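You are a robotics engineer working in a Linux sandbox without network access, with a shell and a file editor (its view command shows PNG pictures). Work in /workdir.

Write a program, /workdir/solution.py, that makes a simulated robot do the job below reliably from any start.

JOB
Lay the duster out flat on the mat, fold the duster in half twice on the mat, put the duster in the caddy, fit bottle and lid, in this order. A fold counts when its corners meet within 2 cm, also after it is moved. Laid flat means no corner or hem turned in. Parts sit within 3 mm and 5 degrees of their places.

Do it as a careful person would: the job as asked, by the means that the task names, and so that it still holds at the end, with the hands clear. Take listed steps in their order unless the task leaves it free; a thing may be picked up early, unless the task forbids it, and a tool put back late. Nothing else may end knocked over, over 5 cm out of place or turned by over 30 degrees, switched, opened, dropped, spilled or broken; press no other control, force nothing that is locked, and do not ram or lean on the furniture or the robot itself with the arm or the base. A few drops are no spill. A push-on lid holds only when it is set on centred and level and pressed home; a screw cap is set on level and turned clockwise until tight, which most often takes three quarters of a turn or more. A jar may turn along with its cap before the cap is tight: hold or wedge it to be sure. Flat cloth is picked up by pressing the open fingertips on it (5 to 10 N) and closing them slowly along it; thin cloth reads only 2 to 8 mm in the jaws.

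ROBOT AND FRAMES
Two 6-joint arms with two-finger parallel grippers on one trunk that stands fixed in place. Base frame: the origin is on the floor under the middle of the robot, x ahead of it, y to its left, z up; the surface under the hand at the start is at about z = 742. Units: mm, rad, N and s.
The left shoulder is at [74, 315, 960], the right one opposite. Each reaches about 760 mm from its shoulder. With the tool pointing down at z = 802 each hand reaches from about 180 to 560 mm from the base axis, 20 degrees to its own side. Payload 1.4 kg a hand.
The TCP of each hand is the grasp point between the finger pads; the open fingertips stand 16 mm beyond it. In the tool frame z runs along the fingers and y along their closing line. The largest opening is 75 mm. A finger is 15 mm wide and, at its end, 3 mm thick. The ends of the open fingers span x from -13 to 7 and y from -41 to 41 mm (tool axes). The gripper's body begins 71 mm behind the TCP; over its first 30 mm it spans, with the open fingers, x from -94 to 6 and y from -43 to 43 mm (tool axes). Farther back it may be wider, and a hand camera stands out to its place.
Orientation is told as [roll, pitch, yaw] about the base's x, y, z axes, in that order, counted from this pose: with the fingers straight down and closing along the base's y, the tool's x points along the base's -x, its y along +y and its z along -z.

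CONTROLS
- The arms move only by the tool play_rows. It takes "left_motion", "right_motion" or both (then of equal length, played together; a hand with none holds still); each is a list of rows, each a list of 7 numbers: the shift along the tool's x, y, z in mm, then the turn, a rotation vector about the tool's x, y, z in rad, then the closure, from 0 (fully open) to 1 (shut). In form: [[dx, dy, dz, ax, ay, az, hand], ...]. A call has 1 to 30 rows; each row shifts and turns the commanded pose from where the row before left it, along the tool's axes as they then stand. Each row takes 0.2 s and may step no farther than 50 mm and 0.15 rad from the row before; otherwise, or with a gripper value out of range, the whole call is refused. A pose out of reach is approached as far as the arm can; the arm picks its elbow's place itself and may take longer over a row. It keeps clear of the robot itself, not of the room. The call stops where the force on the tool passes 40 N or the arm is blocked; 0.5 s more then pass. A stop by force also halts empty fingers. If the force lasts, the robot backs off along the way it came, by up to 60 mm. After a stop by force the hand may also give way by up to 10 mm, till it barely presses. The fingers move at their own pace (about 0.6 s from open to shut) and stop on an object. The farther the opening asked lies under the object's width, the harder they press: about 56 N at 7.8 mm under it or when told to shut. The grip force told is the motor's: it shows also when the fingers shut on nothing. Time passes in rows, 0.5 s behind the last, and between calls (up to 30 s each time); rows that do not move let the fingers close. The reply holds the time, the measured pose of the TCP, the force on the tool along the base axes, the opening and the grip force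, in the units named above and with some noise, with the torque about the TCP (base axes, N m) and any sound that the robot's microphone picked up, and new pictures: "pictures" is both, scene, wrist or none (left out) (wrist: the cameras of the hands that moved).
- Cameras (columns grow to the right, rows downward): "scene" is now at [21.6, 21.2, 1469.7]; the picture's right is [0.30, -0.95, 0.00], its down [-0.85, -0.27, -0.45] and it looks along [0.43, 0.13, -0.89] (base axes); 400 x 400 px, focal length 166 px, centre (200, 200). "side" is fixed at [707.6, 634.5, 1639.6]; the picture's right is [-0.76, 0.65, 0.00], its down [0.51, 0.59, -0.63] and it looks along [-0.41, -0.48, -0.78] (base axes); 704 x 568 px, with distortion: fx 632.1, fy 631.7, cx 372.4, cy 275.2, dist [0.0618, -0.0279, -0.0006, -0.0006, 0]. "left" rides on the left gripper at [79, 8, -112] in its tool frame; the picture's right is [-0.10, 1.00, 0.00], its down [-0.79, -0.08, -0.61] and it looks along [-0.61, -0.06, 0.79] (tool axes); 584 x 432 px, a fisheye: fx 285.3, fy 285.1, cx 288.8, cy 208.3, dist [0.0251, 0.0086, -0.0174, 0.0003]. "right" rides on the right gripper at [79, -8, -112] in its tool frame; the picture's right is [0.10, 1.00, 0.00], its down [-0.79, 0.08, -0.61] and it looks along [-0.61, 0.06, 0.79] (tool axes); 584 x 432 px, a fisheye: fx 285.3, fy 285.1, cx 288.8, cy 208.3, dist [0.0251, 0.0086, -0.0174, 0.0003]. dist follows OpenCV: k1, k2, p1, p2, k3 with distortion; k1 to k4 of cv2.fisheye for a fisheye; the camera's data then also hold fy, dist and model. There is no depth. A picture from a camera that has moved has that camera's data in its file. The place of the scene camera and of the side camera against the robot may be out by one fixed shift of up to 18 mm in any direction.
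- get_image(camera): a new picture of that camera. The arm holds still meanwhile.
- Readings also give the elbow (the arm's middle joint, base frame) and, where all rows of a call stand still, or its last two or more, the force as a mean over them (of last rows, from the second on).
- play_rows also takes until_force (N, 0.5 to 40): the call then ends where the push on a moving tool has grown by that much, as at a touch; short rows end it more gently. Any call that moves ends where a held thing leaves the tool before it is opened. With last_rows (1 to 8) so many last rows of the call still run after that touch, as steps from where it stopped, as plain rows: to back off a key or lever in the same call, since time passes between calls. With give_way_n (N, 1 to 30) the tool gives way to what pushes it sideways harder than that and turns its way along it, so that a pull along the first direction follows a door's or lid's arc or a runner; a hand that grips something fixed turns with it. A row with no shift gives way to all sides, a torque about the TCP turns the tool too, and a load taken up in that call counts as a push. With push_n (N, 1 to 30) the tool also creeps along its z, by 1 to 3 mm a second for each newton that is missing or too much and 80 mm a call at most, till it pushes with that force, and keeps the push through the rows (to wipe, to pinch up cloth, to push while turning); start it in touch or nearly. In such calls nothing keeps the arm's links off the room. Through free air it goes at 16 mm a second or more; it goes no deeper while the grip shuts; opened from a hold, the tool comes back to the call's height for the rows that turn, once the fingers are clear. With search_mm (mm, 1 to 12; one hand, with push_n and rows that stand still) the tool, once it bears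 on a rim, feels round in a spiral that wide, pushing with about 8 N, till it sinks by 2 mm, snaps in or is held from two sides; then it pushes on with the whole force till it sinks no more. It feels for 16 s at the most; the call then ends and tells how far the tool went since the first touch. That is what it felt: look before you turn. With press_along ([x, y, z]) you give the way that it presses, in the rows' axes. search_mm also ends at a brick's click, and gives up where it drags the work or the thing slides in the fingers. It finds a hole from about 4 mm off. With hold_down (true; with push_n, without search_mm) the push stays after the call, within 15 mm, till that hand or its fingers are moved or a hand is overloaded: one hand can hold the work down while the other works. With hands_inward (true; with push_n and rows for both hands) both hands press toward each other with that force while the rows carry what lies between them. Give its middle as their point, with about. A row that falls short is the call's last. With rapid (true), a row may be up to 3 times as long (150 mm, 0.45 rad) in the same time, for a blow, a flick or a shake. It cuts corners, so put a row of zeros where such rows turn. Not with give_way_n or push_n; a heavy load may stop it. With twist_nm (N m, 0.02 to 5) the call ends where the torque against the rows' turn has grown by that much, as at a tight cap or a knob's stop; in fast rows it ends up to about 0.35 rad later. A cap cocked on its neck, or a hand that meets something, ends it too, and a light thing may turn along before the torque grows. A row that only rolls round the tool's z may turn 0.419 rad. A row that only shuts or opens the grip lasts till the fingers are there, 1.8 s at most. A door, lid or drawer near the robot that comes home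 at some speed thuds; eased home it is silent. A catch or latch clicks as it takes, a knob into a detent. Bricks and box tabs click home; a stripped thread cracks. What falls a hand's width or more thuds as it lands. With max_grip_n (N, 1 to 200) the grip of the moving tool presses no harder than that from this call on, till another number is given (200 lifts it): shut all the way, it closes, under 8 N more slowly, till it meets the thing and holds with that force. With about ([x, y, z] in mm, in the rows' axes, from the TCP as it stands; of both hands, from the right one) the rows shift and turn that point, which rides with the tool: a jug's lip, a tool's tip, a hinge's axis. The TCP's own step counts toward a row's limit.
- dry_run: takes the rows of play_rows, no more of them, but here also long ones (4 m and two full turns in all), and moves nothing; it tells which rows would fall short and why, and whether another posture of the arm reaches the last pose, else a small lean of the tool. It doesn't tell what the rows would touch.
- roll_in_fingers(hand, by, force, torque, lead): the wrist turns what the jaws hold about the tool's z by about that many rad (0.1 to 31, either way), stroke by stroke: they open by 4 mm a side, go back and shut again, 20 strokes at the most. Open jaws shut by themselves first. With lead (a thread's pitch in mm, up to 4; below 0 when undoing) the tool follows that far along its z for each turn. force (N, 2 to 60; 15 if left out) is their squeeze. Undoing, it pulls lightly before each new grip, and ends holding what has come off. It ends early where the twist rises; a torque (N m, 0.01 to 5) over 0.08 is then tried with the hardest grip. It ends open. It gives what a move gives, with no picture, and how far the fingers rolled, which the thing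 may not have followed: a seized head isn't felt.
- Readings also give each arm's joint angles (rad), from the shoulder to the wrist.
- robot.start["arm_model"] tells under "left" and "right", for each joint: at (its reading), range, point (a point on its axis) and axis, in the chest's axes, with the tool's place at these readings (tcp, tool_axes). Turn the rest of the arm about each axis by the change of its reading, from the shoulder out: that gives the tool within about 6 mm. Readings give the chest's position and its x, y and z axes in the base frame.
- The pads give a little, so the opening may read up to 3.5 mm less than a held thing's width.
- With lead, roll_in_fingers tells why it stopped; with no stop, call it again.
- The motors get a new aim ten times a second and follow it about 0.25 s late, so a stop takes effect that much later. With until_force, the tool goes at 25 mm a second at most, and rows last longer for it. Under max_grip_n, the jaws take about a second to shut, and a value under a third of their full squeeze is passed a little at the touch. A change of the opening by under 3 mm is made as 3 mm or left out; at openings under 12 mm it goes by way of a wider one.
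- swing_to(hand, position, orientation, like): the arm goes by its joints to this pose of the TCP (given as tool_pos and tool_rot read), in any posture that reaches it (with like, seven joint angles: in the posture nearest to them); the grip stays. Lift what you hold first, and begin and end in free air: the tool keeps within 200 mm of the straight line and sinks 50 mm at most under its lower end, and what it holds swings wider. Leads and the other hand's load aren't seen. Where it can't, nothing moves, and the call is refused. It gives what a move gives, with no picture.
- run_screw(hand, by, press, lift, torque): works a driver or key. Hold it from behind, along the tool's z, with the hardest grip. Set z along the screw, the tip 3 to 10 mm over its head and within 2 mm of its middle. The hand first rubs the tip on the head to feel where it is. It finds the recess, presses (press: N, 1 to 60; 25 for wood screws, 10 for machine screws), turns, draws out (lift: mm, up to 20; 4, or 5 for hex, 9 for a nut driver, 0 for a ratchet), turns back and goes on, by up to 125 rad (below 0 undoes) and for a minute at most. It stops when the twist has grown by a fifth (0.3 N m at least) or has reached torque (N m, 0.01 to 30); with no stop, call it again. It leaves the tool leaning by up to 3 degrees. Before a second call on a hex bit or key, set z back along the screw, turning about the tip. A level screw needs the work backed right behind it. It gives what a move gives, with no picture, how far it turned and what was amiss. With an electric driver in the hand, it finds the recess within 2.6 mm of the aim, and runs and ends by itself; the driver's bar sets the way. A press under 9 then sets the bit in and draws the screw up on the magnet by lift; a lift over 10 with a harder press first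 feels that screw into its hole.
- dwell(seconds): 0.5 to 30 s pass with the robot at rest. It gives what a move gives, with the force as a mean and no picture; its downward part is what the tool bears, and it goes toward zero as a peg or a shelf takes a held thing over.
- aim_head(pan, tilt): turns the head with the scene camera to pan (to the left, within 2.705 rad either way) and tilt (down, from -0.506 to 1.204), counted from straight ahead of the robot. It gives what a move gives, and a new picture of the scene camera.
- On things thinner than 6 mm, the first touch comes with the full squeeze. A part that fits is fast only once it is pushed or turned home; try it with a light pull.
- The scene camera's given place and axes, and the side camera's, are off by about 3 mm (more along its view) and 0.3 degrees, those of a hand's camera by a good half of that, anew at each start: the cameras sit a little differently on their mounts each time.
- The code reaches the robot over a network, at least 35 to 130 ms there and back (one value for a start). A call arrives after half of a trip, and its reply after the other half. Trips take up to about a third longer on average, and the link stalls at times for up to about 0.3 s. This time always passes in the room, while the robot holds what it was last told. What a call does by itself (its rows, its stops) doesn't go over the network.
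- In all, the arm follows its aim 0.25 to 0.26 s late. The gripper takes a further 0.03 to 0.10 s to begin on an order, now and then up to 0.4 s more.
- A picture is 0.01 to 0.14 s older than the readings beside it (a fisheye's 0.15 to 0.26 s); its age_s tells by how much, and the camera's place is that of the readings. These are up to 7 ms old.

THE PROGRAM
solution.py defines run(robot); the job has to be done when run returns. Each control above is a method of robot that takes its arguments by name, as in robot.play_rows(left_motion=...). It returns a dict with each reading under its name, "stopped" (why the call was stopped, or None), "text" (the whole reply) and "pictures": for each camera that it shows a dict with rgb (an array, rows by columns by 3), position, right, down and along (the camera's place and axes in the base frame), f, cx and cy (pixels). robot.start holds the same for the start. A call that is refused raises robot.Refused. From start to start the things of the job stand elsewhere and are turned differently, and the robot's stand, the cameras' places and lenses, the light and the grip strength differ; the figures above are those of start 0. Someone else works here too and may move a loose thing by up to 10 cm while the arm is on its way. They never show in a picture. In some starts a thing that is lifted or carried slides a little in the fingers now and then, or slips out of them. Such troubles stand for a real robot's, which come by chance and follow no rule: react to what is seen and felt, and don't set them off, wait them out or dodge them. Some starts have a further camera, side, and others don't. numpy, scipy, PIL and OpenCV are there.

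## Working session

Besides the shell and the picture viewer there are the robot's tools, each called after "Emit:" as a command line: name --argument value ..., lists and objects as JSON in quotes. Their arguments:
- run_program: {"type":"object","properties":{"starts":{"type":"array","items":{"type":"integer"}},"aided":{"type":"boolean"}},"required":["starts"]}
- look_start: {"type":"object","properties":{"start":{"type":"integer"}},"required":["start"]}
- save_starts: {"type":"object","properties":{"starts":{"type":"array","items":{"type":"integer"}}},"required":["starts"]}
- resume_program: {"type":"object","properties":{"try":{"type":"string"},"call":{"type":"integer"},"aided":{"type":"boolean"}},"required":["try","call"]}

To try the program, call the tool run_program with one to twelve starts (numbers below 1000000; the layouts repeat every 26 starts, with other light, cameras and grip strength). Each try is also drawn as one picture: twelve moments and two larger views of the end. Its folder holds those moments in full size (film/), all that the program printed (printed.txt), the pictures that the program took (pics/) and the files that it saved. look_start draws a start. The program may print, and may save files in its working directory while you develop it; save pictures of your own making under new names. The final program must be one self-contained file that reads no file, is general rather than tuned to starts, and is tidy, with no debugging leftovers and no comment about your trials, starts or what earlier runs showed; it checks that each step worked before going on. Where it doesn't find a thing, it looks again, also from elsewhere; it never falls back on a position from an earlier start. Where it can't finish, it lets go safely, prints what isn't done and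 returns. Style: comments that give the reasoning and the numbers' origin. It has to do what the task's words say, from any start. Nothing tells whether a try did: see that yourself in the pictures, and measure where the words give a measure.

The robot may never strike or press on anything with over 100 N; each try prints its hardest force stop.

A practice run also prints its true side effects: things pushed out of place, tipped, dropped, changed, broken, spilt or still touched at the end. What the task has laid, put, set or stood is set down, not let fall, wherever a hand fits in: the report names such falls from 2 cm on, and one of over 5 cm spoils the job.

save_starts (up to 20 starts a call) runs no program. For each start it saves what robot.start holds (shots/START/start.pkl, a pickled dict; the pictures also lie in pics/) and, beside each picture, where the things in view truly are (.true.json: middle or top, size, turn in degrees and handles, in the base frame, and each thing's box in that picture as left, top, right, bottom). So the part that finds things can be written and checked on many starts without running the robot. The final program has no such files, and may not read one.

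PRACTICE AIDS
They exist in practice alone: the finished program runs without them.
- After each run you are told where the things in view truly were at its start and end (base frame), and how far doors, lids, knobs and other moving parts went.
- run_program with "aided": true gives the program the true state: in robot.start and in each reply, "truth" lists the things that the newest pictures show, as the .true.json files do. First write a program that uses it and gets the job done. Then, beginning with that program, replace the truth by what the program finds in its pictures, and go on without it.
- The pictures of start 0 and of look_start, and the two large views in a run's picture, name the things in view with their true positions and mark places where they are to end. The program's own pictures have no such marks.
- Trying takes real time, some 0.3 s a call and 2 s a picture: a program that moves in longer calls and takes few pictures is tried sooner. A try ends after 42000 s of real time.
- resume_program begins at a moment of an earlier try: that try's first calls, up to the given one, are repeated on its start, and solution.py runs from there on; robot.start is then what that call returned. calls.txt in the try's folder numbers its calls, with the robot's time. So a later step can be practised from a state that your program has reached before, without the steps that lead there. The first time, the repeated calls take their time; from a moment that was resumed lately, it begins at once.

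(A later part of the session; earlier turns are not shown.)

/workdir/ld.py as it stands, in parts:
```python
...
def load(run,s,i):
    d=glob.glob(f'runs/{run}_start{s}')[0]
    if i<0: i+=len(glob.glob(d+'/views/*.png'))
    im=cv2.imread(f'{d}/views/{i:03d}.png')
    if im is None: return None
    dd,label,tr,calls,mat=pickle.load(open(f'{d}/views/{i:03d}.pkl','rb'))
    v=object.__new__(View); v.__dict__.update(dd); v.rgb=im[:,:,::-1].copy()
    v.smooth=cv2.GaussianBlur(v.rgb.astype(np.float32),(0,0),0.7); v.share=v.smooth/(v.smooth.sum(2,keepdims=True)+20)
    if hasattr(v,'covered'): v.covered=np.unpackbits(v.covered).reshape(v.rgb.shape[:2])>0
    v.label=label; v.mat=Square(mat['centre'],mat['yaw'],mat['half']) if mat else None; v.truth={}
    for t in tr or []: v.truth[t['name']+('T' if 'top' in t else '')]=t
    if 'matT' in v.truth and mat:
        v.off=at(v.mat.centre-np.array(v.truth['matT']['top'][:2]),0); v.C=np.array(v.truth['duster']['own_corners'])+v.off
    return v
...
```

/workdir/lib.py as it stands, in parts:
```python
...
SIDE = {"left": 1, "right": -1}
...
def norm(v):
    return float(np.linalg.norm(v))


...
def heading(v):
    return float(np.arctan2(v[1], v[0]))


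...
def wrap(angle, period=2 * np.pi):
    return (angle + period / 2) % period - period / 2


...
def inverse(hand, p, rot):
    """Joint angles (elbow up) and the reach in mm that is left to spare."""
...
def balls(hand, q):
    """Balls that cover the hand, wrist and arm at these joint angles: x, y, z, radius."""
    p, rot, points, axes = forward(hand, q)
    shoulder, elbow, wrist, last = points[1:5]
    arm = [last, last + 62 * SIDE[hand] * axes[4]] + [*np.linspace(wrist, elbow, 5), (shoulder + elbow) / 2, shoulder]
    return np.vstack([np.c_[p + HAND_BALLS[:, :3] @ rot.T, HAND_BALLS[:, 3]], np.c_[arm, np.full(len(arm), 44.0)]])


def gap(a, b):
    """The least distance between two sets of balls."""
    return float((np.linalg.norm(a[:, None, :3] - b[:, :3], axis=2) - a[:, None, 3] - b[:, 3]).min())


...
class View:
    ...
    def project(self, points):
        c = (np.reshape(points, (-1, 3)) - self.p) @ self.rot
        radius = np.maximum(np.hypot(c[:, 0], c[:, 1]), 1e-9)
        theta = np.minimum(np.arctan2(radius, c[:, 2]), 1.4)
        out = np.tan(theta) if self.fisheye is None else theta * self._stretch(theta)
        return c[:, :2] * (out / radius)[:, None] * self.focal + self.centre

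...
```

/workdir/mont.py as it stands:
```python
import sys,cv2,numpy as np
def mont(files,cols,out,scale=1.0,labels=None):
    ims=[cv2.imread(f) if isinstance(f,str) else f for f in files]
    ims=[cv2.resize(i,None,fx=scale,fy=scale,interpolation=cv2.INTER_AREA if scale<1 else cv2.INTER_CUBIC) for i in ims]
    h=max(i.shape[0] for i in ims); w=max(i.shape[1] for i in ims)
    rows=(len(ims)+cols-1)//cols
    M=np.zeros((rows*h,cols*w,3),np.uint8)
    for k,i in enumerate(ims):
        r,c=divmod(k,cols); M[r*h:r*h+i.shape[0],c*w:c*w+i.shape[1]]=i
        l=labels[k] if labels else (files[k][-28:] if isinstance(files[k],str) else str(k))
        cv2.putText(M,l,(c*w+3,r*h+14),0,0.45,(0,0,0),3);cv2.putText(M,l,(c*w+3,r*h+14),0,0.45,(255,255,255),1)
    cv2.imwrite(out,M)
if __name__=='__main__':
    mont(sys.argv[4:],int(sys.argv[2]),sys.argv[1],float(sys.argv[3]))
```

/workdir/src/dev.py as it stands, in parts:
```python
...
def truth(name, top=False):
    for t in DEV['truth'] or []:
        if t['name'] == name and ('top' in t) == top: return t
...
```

View /workdir/v/a.png

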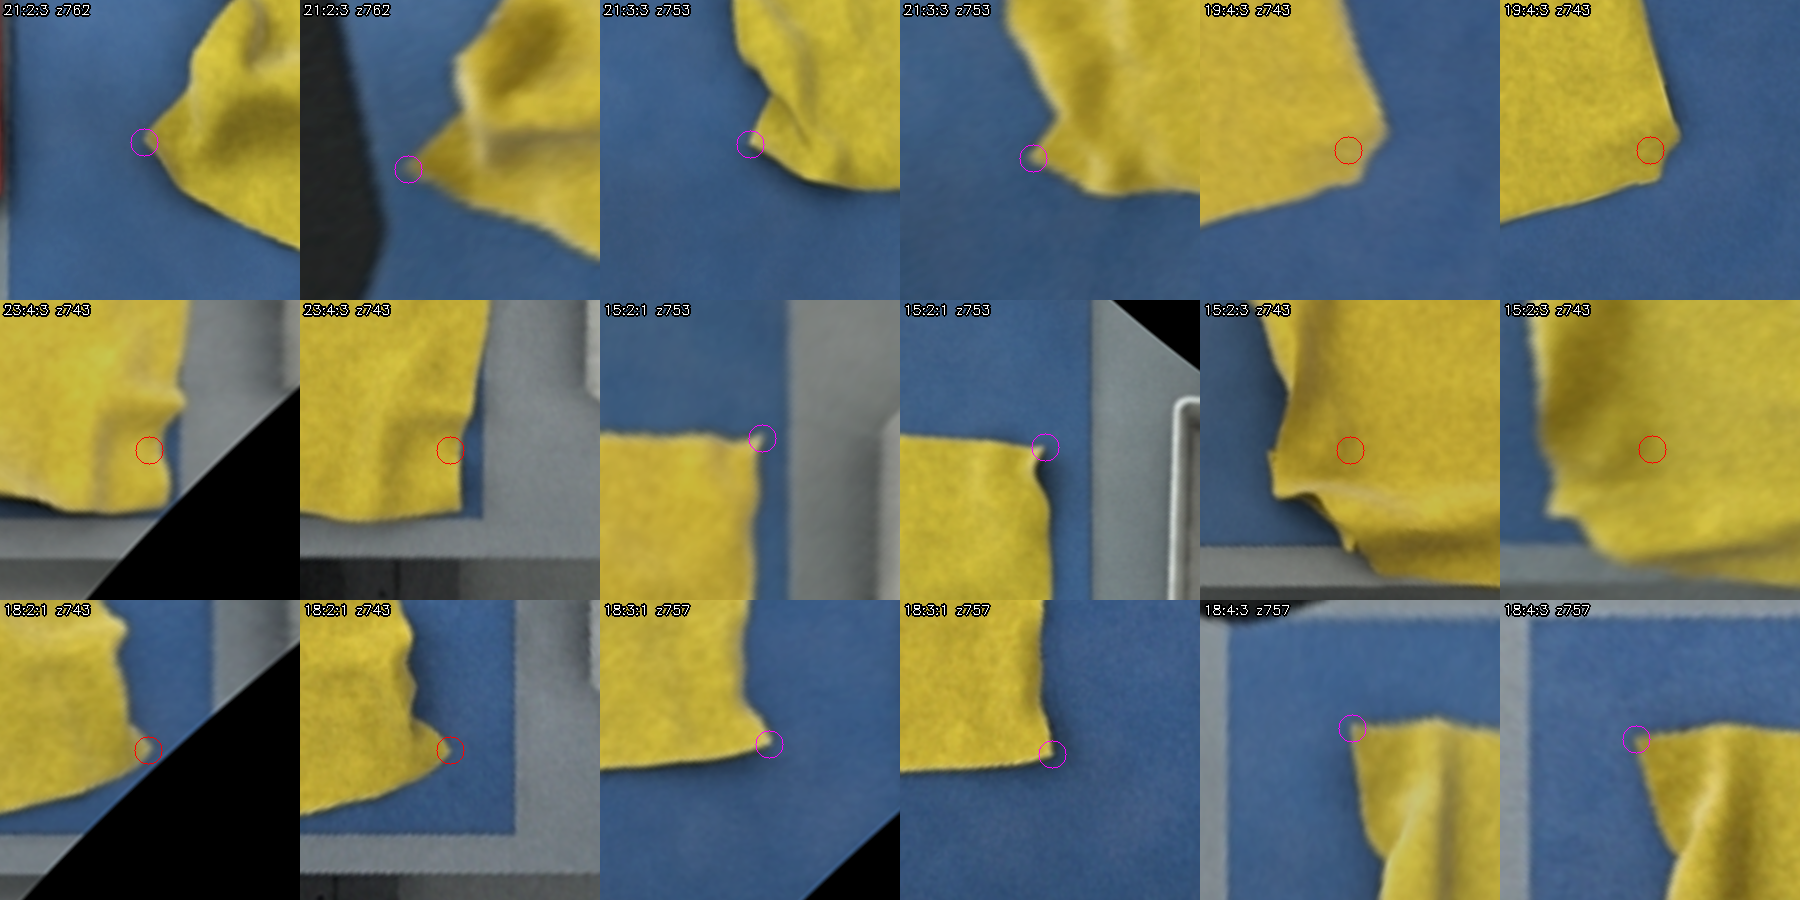

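```bash
cd /workdir; grep -h -E "hang|ROUND|landed|PINCH" runs/011_start19/dev.txt | sed -n '8,30p' | cut -c1-230; grep -h -E "hang" runs/011_start{21,15,18}/dev.txt | cut -c1-200
```

```text
[83 167s] PINCH right Corner [366.6 -92.7 746.1] q 0.83 angle 1.62 own 3 3.27 bite 40 draw 20.00 cost 0.00 yaw 119 pitch -0.00 shift [0. 0. 0.] err [1.9 0.5 5.1] F [ 1.3  1.3 11.2]
[96 200s] PINCH left Corner [318.3  19.2 744. ] q 0.80 angle 1.61 own 1 2.93 bite 40 draw -20.00 cost 0.00 yaw -14 pitch -0.00 shift [-0.8 -0.4  0. ] err [-2.6  0.6  4.9] F [-0.9  1.3  9.7]
[107 217s] view 30 hang_scene   [[525, -46, 891], [470, 129, 1026], [454, -45, 868], [493, -199, 1048]] 0.26
[108 217s] view 31 hang_side   [[529, -46, 891], [470, 129, 1026], [452, -45, 868], [493, -199, 1048]] 0.26
[112 227s] view 32 landed left 0 [0. 0. 0. 0. 0. 0.] [[464, -56, 752], [258, 136, 743], [439, -33, 743], [284, -186, 747]] 0.46
[113 227s] view 33 landed right 0 [0. 0. 0. 0. 0. 0.] [[464, -56, 752], [258, 136, 743], [439, -33, 743], [284, -186, 747]] 0.46
[120 237s] ROUND 3 spread 0.48 true 0.49 top 776.00 gaps [277.8 246.7 227.5 227.8  33.1 367.2] unseen 0 [0.87, 0.62, 0.4, 0.1, 0.06]  style 1 False 1
[127 250s] PINCH left Corner [277.5 149.4 743.8] q 0.62 angle 1.53 own 1 2.12 bite 44 draw -22.00 cost 0.09 yaw 35 pitch -0.00 shift [0. 0. 0.] err [-1.2  1.1  5.6] F [ 0.6  2.5 11. ]
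[127 250s] PINCH right Corner [461.1 -53.7 752.2] q 0.87 angle 1.65 own 0 3.06 bite 44 draw -22.00 cost 0.86 yaw -52 pitch -0.00 shift [0. 1. 0.] err [-0.8 -1.3  5. ] F [ 2.5  0.9 11. ]
[133 260s] view 40 hang_scene   [[329, -134, 1037], [312, 97, 1025], [274, 111, 808], [314, -141, 823]] 0.14
[134 260s] view 41 hang_side   [[329, -134, 1037], [312, 97, 1025], [277, 111, 808], [316, -139, 823]] 0.14
[138 269s] view 42 landed left 0 [0. 0. 0. 0. 0. 0.] [[601, -135, 750], [583, 110, 743], [305, 115, 743], [352, -160, 743]] 0.88
[139 269s] view 43 landed right 0 [0. 0. 0. 0. 0. 0.] [[601, -135, 750], [583, 110, 743], [305, 115, 743], [352, -160, 743]] 0.88
[147 280s] ROUND 4 spread 0.95 true 0.95 top 757.00 gaps [296.3 293.7 277.4 250.5 393.8 395.5] unseen 0 [1.0, 0.9, 0.51, 0.2, 0.17, 0.06]  style 2 False 2
[154 292s] PINCH left Spot [435.7 143.4 744. ] q 0.00 angle 0.00 own 2 143.19 bite 44.00 draw 0.00 cost 0.00 yaw -76 pitch -0.00 shift [ 0.2 -1.   0. ] err [-1.6 -1.1  5.4] F [ 0.8 -1.4  9.8]
[154 292s] PINCH right Spot [ 504.3 -140.   744. ] q 0.00 angle 0.00 own 0 124.29 bite 44.00 draw 0.00 cost 0.00 yaw 103 pitch -0.00 shift [ 0.5 -1.9  0. ] err [ 0.9 -1.2  4.3] F [ 0.4 -1.6  9.2]
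[180 331s] PINCH right Spot [463.3   9.  744. ] q 0.00 angle 0.00 own 1 204.50 bite 44.00 draw 0.00 cost 0.00 yaw 14 pitch -0.00 shift [-1.  -0.2  0. ] err [ 0.2 -0.2  4.2] F [-0.1 -0.5 12.7]
[204 368s] PINCH right Spot [ 375.1 -148.4  744. ] q 0.00 angle 0.00 own 0 132.44 bite 44.00 draw 0.00 cost 0.00 yaw 78 pitch -0.00 shift [-1.5 -7.8  0. ] err [ 1.8 -0.4  4.9] F [ 3.2  2.6 13.5]
[49 98s] view 12 hang_scene   [[285, 136, 881], [296, -49, 1032], [328, 168, 897], [324, 346, 1031]] 0.25
[50 98s] view 13 hang_side   [[284, 136, 881], [296, -49, 1032], [324, 166, 896], [324, 346, 1031]] 0.25
[80 146s] view 24 hang_scene   [[452, -22, 1027], [511, -74, 816], [485, 202, 763], [454, 230, 1027]] 0.12
[81 146s] view 25 hang_side   [[452, -22, 1027], [511, -74, 816], [483, 202, 763], [454, 230, 1027]] 0.12
[107 191s] view 34 hang_scene   [[293, -13, 789], [326, -5, 1037], [321, 183, 1030], [260, 257, 832]] 0.20
[108 191s] view 35 hang_side   [[297, -12, 789], [326, -5, 1037], [322, 183, 1030], [262, 256, 832]] 0.19
[49 97s] view 12 hang_scene   [[268, 78, 877], [273, -86, 1034], [301, 120, 898], [322, 288, 1028]] 0.19
[50 97s] view 13 hang_side   [[268, 78, 877], [273, -86, 1034], [300, 120, 898], [322, 288, 1028]] 0.19
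[78 143s] view 22 hang_scene   [[457, -83, 1029], [466, -89, 821], [446, 183, 813], [447, 150, 1016]] 0.10
[79 143s] view 23 hang_side   [[458, -83, 1028], [469, -90, 821], [449, 185, 813], [447, 150, 1016]] 0.10
[104 184s] view 32 hang_scene   [[286, -102, 825], [318, -74, 1036], [311, 177, 1040], [293, 166, 816]] 0.14
[105 184s] view 33 hang_side   [[290, -101, 825], [318, -74, 1036], [311, 177, 1040], [291, 167, 815]] 0.14
[131 227s] view 42 hang_scene   [[456, -57, 1043], [506, -85, 823], [465, 186, 816], [460, 160, 1027]] 0.18
[132 227s] view 43 hang_side   [[456, -57, 1043], [509, -85, 823], [465, 187, 816], [461, 160, 1027]] 0.18
[49 92s] view 12 hang_scene   [[358, -15, 892], [325, -172, 1049], [270, -77, 992], [301, 164, 1041]] 0.33
[50 92s] view 13 hang_side   [[358, -16, 892], [325, -172, 1049], [271, -77, 992], [301, 164, 1041]] 0.33
[77 133s] view 22 hang_scene   [[460, 119, 1042], [488, -132, 1017], [524, -122, 792], [481, 148, 826]] 0.14
[78 133s] view 23 hang_side   [[460, 119, 1042], [488, -132, 1017], [522, -122, 792], [484, 147, 826]] 0.14
[104 177s] view 32 hang_scene   [[292, 149, 819], [305, -125, 811], [318, -98, 1036], [318, 116, 1034]] 0.19
[105 177s] view 33 hang_side   [[295, 148, 819], [308, -125, 811], [318, -98, 1036], [318, 116, 1034]] 0.19
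[138 229s] view 43 hang_scene   [[286, 159, 828], [306, -118, 816], [311, -96, 1031], [322, 107, 1024]] 0.17
[139 229s] view 44 hang_side   [[286, 158, 828], [307, -118, 817], [311, -96, 1031], [321, 107, 1023]] 0.17
```

```bash
cd /workdir; cat > hv.py <<'EOF'
import sys
from ld import *
# hv.py run half s:i ... : crops around the duster in raw views
run=sys.argv[1]; half=int(sys.argv[2]); ims=[];labs=[]
for a in sys.argv[3:]:
    s,i=a.split(':'); v=load(run,s,int(i))
    if v is None: continue
    C=np.array(v.truth['duster']['own_corners']); uv=v.project(C); c=uv.mean(0).astype(int)
    im=cv2.copyMakeBorder(v.rgb[:,:,::-1],200,200,200,200,cv2.BORDER_CONSTANT); im=im[c[1]+200-half:c[1]+200+half,c[0]+200-half:c[0]+200+half]
    k=450/(2*half); im=cv2.resize(im,(450,450),interpolation=cv2.INTER_CUBIC)
    for j,p in enumerate(uv): cv2.putText(im,str(j),tuple(int(x) for x in (p-c+half)*k),0,.5,(0,0,255),1)
    ims.append(im); labs.append(a+' '+v.label)
mont(ims,4,'v/a.png',1.0,labs)
EOF
python3 hv.py 011 125 18:33 18:44 15:33 15:43 21:25 21:35 19:41 18:23
```

```text
(no output)
```

View /workdir/v/a.png

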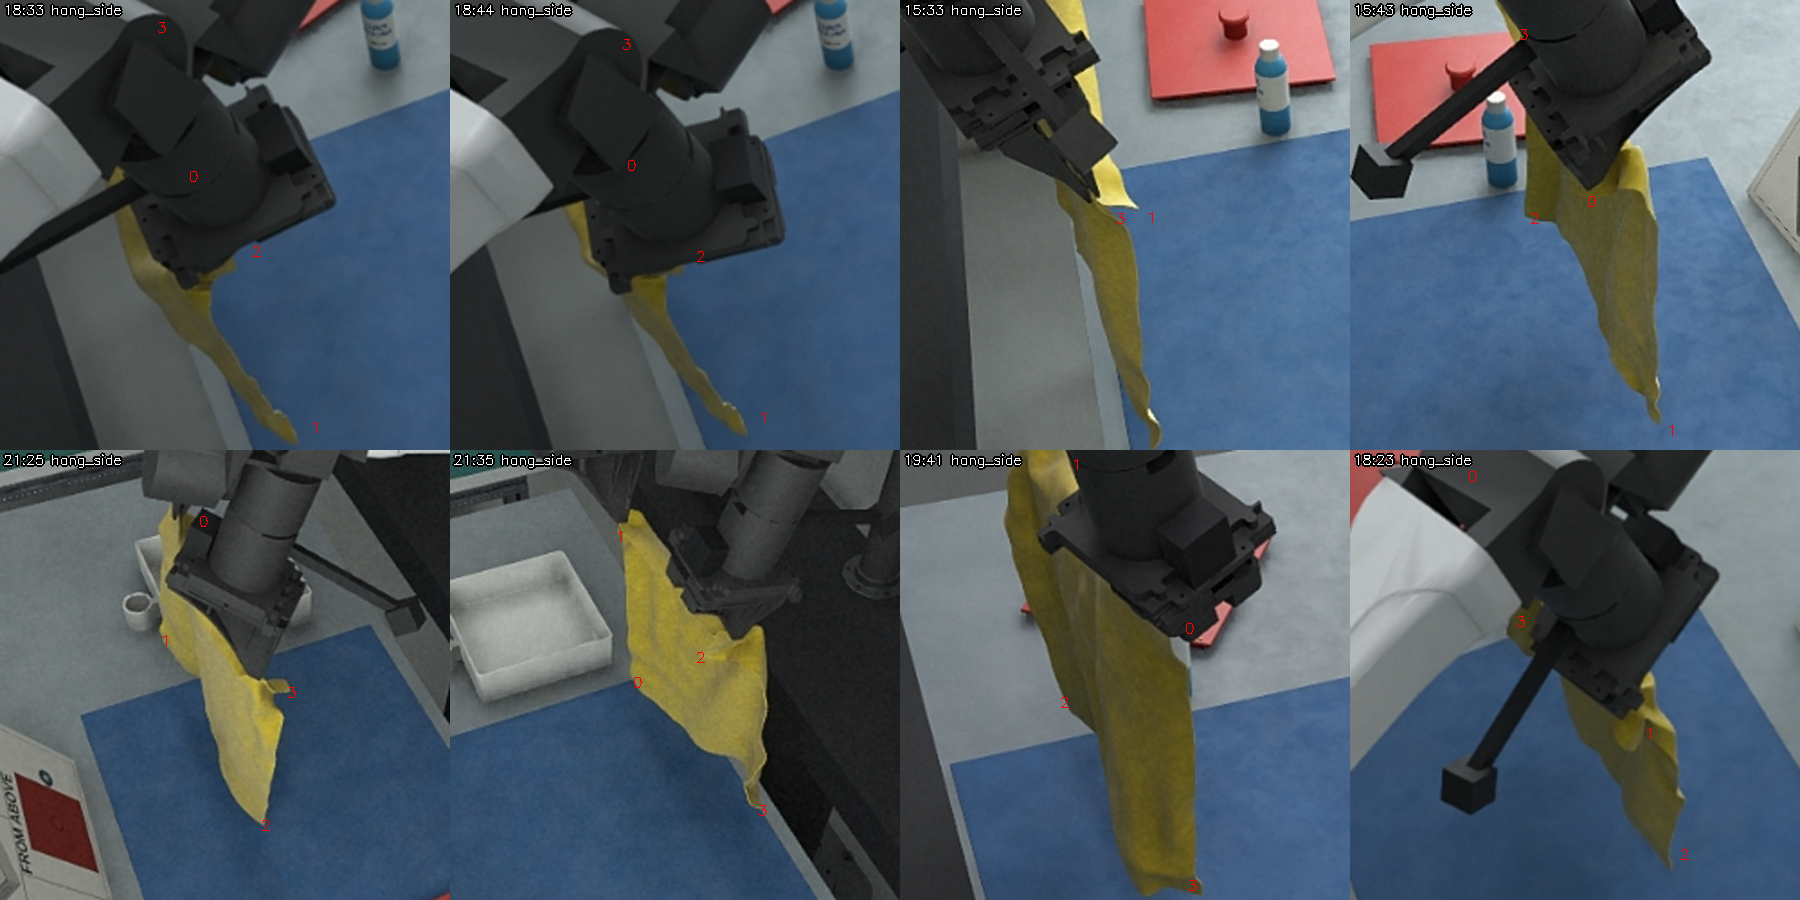

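```bash
cd /workdir; python3 rv.py 011 12,13,14,16,17,20,22 6; python3 - <<'EOF'
import cv2
im=cv2.imread('/workdir/v/a.png'); cv2.imwrite('/workdir/v/a.png',cv2.resize(im,None,fx=.85,fy=.85,interpolation=cv2.INTER_AREA))
EOF
```

```text
(no output)
```

View /workdir/v/a.png

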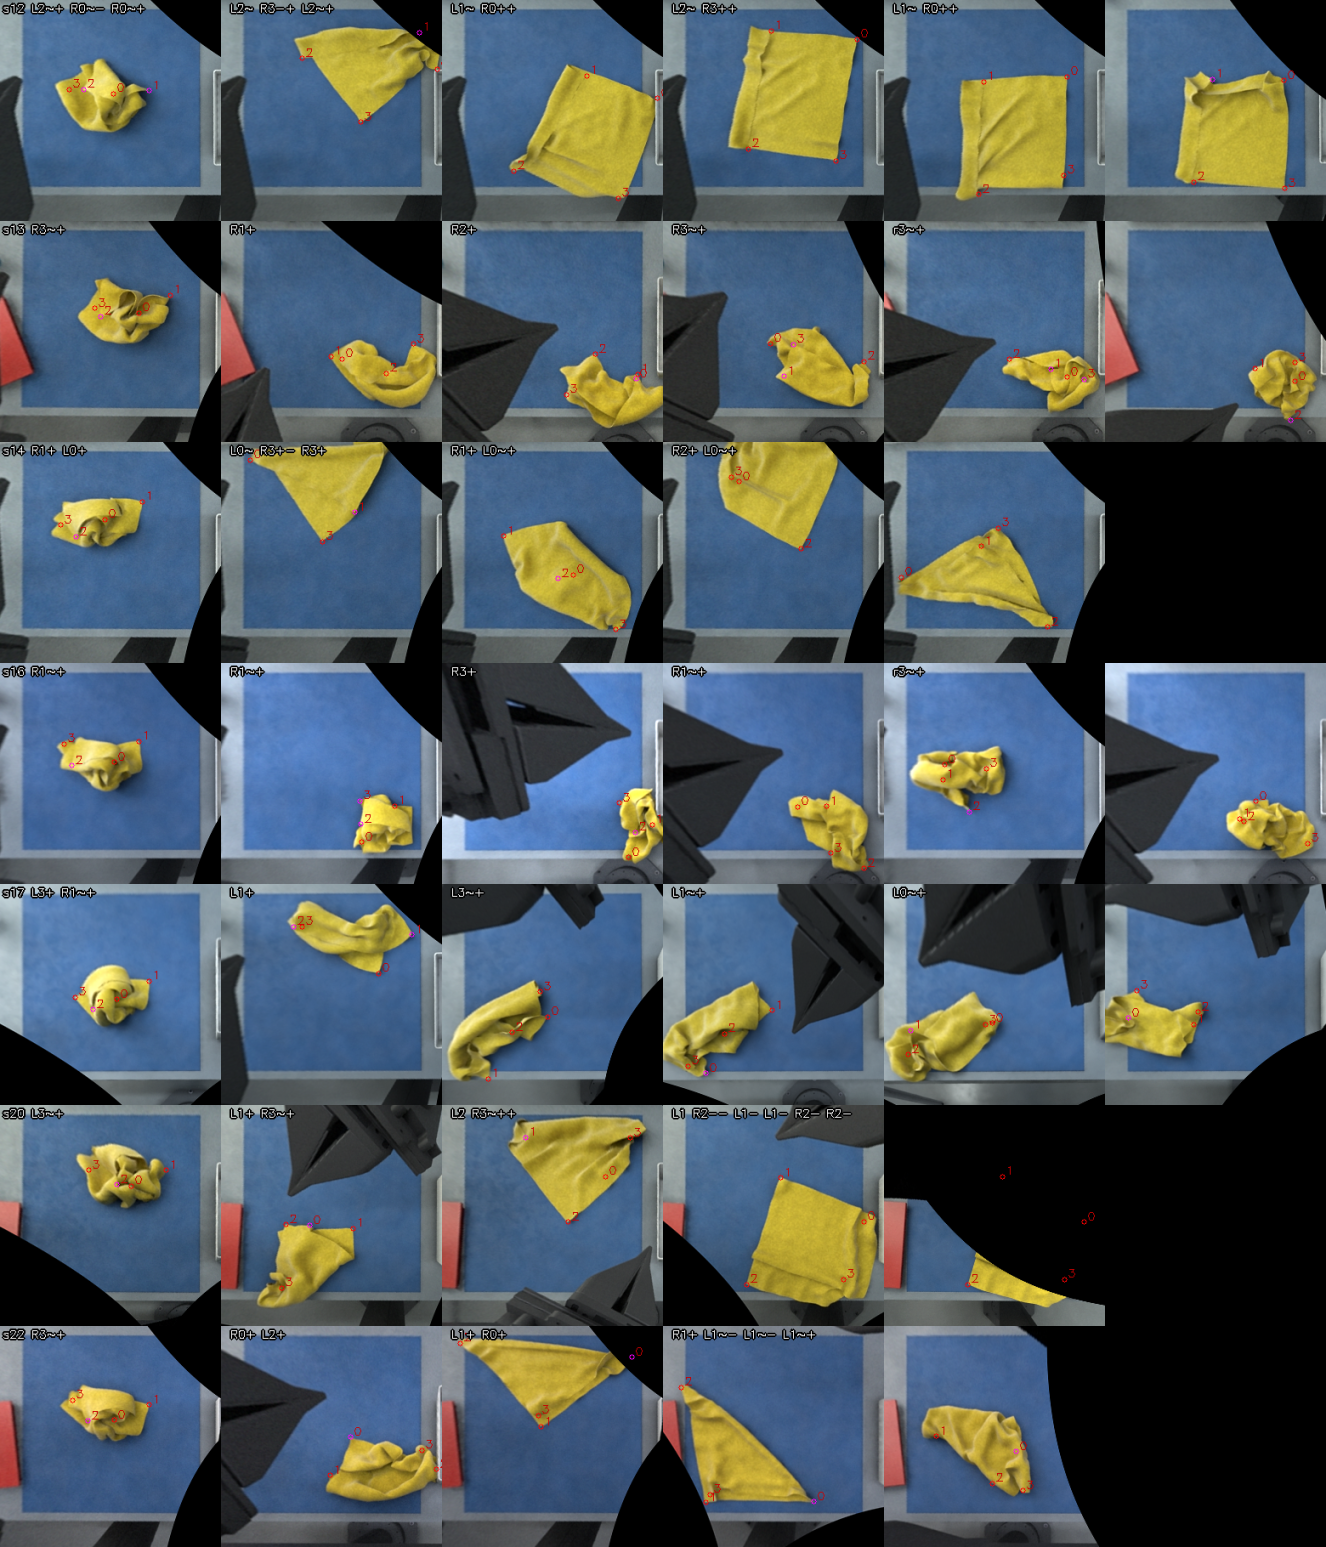

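```bash
cd /workdir; for s in 13 16 17 15 19 22 23 20; do echo s$s; grep -h -E "PINCH|lifted|view .*(look_at)|ROUND" runs/011_start$s/dev.txt | awk '/PINCH/{print "  ",$4,$5,$6,$7,$8,$9,$10,$11,$12,$13,$14,$15,$16,$17,$18; f=0} /lifted/{print "     ",$3,$4,$5; f=1} /look_at/{if(f==1){print "      trailed", substr($0,index($0,"[["))}; f=0}' | head -$([ $s = 13 -o $s = 16 -o $s = 17 ] && echo 12 || echo 3); done
```

```text
s13
   right Corner [467. 65.9 744. ] q 0.34 angle 1.65 own 3 40.11 bite 44
      lifted [1.8] 
      trailed [[397, -17, 745], [398, 4, 744], [352, -128, 743], [355, -182, 784]] 0.24
   right Corner [379.8 -1.8 745.2] q 0.59 angle 1.58 own 1 1.83 bite 48 draw
      lifted [2.8] 
      trailed [[325, -179, 842], [336, -177, 813], [402, -117, 743], [300, -37, 744]] 0.22
   right Corner [ 381.1 -100.8 745.4] q 0.54 angle 1.30 own 2 3.92 bite 40
      lifted [2.3] 
      trailed [[421, 9, 743], [347, -31, 763], [335, -166, 816], [419, -50, 766]] 0.29
   right Corner [ 435.7 -111.3 763.5] q 0.34 angle 2.10 own 3 64.81 bite 44
      lifted [2.1] 
      trailed [[344, -170, 743], [330, -132, 768], [368, -18, 744], [313, -189, 815]] 0.19
s16
   right Corner [522.6 -61.7 744. ] q 0.30 angle 1.50 own 1 8.31 bite 44
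      lifted [3.2] 
      trailed [[290, -76, 743], [375, -147, 743], [323, -92, 856], [380, -61, 753]] 0.14
   right Corner [ 369. -184.1 745.7] q 0.23 angle 2.41 own 1 49.21 bite 48
      lifted [6.0] 
      trailed [[256, -185, 741], [333, -235, 741], [276, -204, 795], [334, -134, 750]] 0.14
   right Corner [ 379.9 -156.7 745.4] q 0.13 angle 1.72 own 3 4.67 bite 40
      lifted [3.2] 
      trailed [[389, -67, 743], [374, -121, 743], [288, -232, 832], [299, -152, 744]] 0.21
   right Corner [ 403.8 -140.4 754.3] q 0.27 angle 1.87 own 1 37.23 bite 44
      lifted [7.6] 
      trailed [[472, 118, 743], [436, 122, 743], [362, 53, 752], [462, 16, 749]] 0.21
s17
   left Corner [436.4 178.8 745. ] q 0.34 angle 1.56 own 3 2.07 bite 48
      lifted [2.5] 
      trailed [[395, 189, 744], [383, 50, 743], [311, 271, 826], [316, 300, 813]] 0.24
   right Corner [432.8 107.5 744. ] q 0.62 angle 1.65 own 1 78.78 bite 48
      lifted [2.1] 
      trailed [[500, -14, 751], [589, -90, 752], [603, 171, 764], [611, 170, 743]] 0.30
   left Corner [584.3 -88.9 750.8] q 0.76 angle 1.35 own 1 6.43 bite 40 draw
      lifted [2.5] 
      trailed [[393, 112, 748], [302, 276, 819], [355, 199, 743], [451, 122, 746]] 0.26
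   left Corner [470.2 135.1 756.7] q 0.42 angle 1.67 own 3 24.26 bite 44 draw
      lifted [2.1] 
      trailed [[256, 269, 743], [416, 99, 743], [359, 217, 743], [302, 295, 797]] 0.26
s15
   left Corner [405.8 185.4 752. ] q 0.51 angle 1.56 own 3 39.12 bite 40
      lifted [2.2] 
      trailed [[394, 152, 743], [441, 18, 743], [346, 192, 743], [326, 316, 803]] 0.34
s19
   right Corner [ 430.2 -139.5 757.8] q 0.46 angle 2.29 own 1 6.27 bite 44
      lifted [3.1] 
      trailed [[284, -155, 754], [342, -135, 743], [343, -245, 743], [324, -137, 769]] 0.12
s22
   right Corner [472. 55.3 752.3] q 0.45 angle 1.58 own 3 23.36 bite 44 draw
      lifted [2.2] 
      trailed [[398, -102, 755], [335, -43, 748], [305, -296, 741], [332, -235, 811]] 0.29
s23
   left Corner [500.5 138.3 762.3] q 0.43 angle 1.84 own 2 62.74 bite 48 draw
      lifted [4.0] 
      trailed [[420, 83, 755], [288, 108, 758], [310, 243, 872], [387, 255, 763]] 0.28
s20
   left Corner [546.9 130.2 757.7] q 0.23 angle 1.86 own 3 44.16 bite 48 draw
      lifted [2.0] 
      trailed [[384, 128, 759], [370, 50, 744], [405, 189, 744], [299, 251, 801]] 0.28
```

```bash
cd /workdir; cat > t28.py <<'EOF'
import pickle,re,numpy as np
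from lib import *
np.set_printoptions(suppress=True,linewidth=200,precision=1)
ALL=pickle.load(open('/tmp/dryall.pkl','rb'))
B=[];F=[]
def mir(h,p):
    M=np.diag([1,SIDE[h],1.]); return M@p[0],M@p[1]@M
for v,ws,poses,i,why,h,sh in ALL:
    if why and 'body' in why and i>0:
        a,b=poses[i-1][h],poses[i][h]; s=np.clip(1-sh/norm(b[0]-a[0]),0,1); B.append(mir(h,(a[0]+s*(b[0]-a[0]),b[1])))
    if i>0:
        for hh in SIDE:
            for p in poses[max(0,i-3):i]: F.append(mir(hh,p[hh]))
print(len(B),len(F))
# tips position by region
P=np.array([[*(p+R@(-3,0,16)),np.degrees(wrap(heading(R[:,1])-np.pi/2)),np.degrees(np.arccos(-R[2,2]))] for p,R in B])
o=np.lexsort((P[:,2],np.round(P[:,3]/30)))
for r in P[o][::2]: print(r.round(),end=' ')
EOF
python3 t28.py
```

```text
148 3894
[ 258.  223.  776. -114.    0.] [ 238.  120.  800. -110.    0.] [ 227.   80.  814. -113.    0.] [ 203.  144.  857. -109.    0.] [228. 240. 755. -90.   0.] [228. 102. 756. -90.   0.] [228. 131. 759. -90.   0.] [228. 236. 765. -90.   0.] [228. 199. 767. -90.   0.] [228.  81. 771. -75.   0.] [228.  80. 776. -85.   0.] [228. 218. 776. -90.   0.] [ 246.  164.  779. -103.    0.] [228. 176. 782. -90.   0.] [228. 207. 783. -90.   0.] [228. 148. 787. -90.   0.] [226.  80. 791. -90.   0.] [ 240.  187.  792. -103.    0.] [224. 246. 795. -90.   0.] [223. 208. 798. -90.   0.] [223. 171. 800. -90.   0.] [223. 141. 800. -90.   0.] [220. 146. 805. -90.   0.] [218. 194. 809. -90.   0.] [218. 159. 810. -90.   0.] [215. 106. 812. -90.   0.] [215. 230. 818. -90.   0.] [212. 111. 823. -90.   0.] [210. 140. 826. -90.   0.] [209. 143. 830. -90.   0.] [209. 230. 833. -90.   0.] [209. 140. 835. -90.   0.] [ 209.   55.  838. -100.    0.] [207. 147. 838. -90.   0.] [208. 136. 845. -96.   0.] [203. 143. 851. -76.   0.] [203.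 220. 853. -90.   0.] [203. 225. 854. -91.   0.] [203.  96. 856. -90.   0.] [203. 153. 856. -90.   0.] [178. 253. 862. -90.   0.] [145. 219. 866. -90.   0.] [ 97. 151. 868. -90.   0.] [ 120.  180.  876. -100.    0.] [108. 178. 879. -90.   0.] [123. 193. 883. -90.   0.] [ 104.  184.  888. -102.    0.] [105. 199. 900. -90.   0.] [ 98. 192. 905. -90.   0.] [ 176.  257.  910. -100.    0.] [ 86. 193. 915. -90.   0.] [150. 233. 923. -90.   0.] [134. 228. 948. -90.   0.] [130. 225. 959. -90.   9.] [228. 215. 767. -71.   0.] [228. 215. 788. -75.   0.] [215. 224. 812. -74.   0.] [202. 165. 844. -49.   0.] [151. 165. 866. -62.   0.] [148. 203. 904. -62.   0.] [109. 227. 962. -52.  14.] [225. 255. 816. -19.   0.] [199. 207. 848. -27.   0.] [199. 241. 857. -39.   0.] [199. 219. 874. -26.   0.] [117. 234. 924. -19.   0.] [111. 214. 931. -18.   0.] [132. 252. 953. -40.  20.] [181. 191. 791.   7.   0.] [110. 168. 861.   1.   0.] [117. 216. 897. -13.   0.] [105. 188. 916.   3.   0.] [142. 254. 936. -11.   0.] [196. 120. 784.  20.   0.] 
```

```bash
cd /workdir; cat >> t28.py <<'EOF'
print()
def shape(p,R):
    s=balls('left',inverse('left',p,R)[0]); return s
SB=[shape(*x) for x in B]; SF=[shape(*x) for x in F[::3]]
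def gaps_(S,PR,x0,z0,rf,rs):
    out=[]
    for s,(p,R) in zip(S,PR):
        f=np.array([[*(p+R@(-3,k*30,0)),rf] for k in(1,-1)]+[[*(p+R@(-25,k*44,-45)),rf+4] for k in(1,-1)])
        a=np.vstack([f,s[:-1]]); g=(np.hypot(np.maximum(a[:,0]-x0,0),np.maximum(a[:,2]-z0,0))-a[:,3]).min()
        out.append((g,gap(np.vstack([f,s[:8]]),s[-2:])-rs))
    return np.array(out)
for x0,z0,rf,rs in [(140,885,0,0),(155,870,20,12),(160,865,20,12),(160,860,22,16),(158,862,22,20),(165,865,22,20)]:
    gb=gaps_(SB,B,x0,z0,rf,rs); gf=gaps_(SF,F[::3],x0,z0,rf,rs).min(1)
    print(x0,z0,rf,rs,np.percentile(gb.min(1),[0,10,50,90,97,100]),'free wrongly',(gf<0).mean().round(3),(gf<-10).mean().round(3))
gb=gaps_(SB,B,158,862,22,20)
for i in np.argsort(-gb.min(1))[:8]: print(P[i],gb[i])
EOF
python3 t28.py | tail -15
```

```text
[ 258.  223.  776. -114.    0.] [ 238.  120.  800. -110.    0.] [ 227.   80.  814. -113.    0.] [ 203.  144.  857. -109.    0.] [228. 240. 755. -90.   0.] [228. 102. 756. -90.   0.] [228. 131. 759. -90.   0.] [228. 236. 765. -90.   0.] [228. 199. 767. -90.   0.] [228.  81. 771. -75.   0.] [228.  80. 776. -85.   0.] [228. 218. 776. -90.   0.] [ 246.  164.  779. -103.    0.] [228. 176. 782. -90.   0.] [228. 207. 783. -90.   0.] [228. 148. 787. -90.   0.] [226.  80. 791. -90.   0.] [ 240.  187.  792. -103.    0.] [224. 246. 795. -90.   0.] [223. 208. 798. -90.   0.] [223. 171. 800. -90.   0.] [223. 141. 800. -90.   0.] [220. 146. 805. -90.   0.] [218. 194. 809. -90.   0.] [218. 159. 810. -90.   0.] [215. 106. 812. -90.   0.] [215. 230. 818. -90.   0.] [212. 111. 823. -90.   0.] [210. 140. 826. -90.   0.] [209. 143. 830. -90.   0.] [209. 230. 833. -90.   0.] [209. 140. 835. -90.   0.] [ 209.   55.  838. -100.    0.] [207. 147. 838. -90.   0.] [208. 136. 845. -96.   0.] [203.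 143. 851. -76.   0.] [203. 220. 853. -90.   0.] [203. 225. 854. -91.   0.] [203.  96. 856. -90.   0.] [203. 153. 856. -90.   0.] [178. 253. 862. -90.   0.] [145. 219. 866. -90.   0.] [ 97. 151. 868. -90.   0.] [ 120.  180.  876. -100.    0.] [108. 178. 879. -90.   0.] [123. 193. 883. -90.   0.] [ 104.  184.  888. -102.    0.] [105. 199. 900. -90.   0.] [ 98. 192. 905. -90.   0.] [ 176.  257.  910. -100.    0.] [ 86. 193. 915. -90.   0.] [150. 233. 923. -90.   0.] [134. 228. 948. -90.   0.] [130. 225. 959. -90.   9.] [228. 215. 767. -71.   0.] [228. 215. 788. -75.   0.] [215. 224. 812. -74.   0.] [202. 165. 844. -49.   0.] [151. 165. 866. -62.   0.] [148. 203. 904. -62.   0.] [109. 227. 962. -52.  14.] [225. 255. 816. -19.   0.] [199. 207. 848. -27.   0.] [199. 241. 857. -39.   0.] [199. 219. 874. -26.   0.] [117. 234. 924. -19.   0.] [111. 214. 931. -18.   0.] [132. 252. 953. -40.  20.] [181. 191. 791.   7.   0.] [110. 168. 861.   1.   0.] [117. 216. 897. -13.   0.] [105. 188. 916.   3.   0.] [142. 254. 936. -11.   0.] [196. 120. 784.  20.   0.] 
140 885 0 0 [-16.5  -1.3  10.3  29.4  32.   33.1] free wrongly 0.011 0.0
155 870 20 12 [-28.5 -12.6  -1.9   5.3  10.5  17.4] free wrongly 0.03 0.004
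160 865 20 12 [-28.5 -12.5  -4.6   4.5   7.   12.7] free wrongly 0.029 0.002
160 860 22 16 [-32.5 -17.8  -5.1   3.    6.   10.7] free wrongly 0.025 0.006
158 862 22 20 [-36.5 -21.8  -5.2   4.2   7.8  12.7] free wrongly 0.046 0.01
165 865 22 20 [-36.5 -21.8 -10.9  -2.5   0.9   5.7] free wrongly 0.049 0.012
[226.4 121.6 779.7 -63.7   0. ] [12.7 62.9]
[ 258.3  223.2  776.3 -113.9    0. ] [11.6 78.1]
[ 255.3  186.2  779.4 -111.6    0. ] [10.4 97.4]
[219.4  95.9 761.9 -53.2   0. ] [ 9.2 77.7]
[ 240.   187.2  791.7 -102.6    0. ] [ 8.1 90.9]
[227.7 215.3 767.3 -71.4   0. ] [ 7.5 49.8]
[227.7 214.9 788.2 -74.5   0. ] [ 7.2 46.5]
[ 248.   151.3  778.2 -104.8    0. ] [  5.7 120.8]
```

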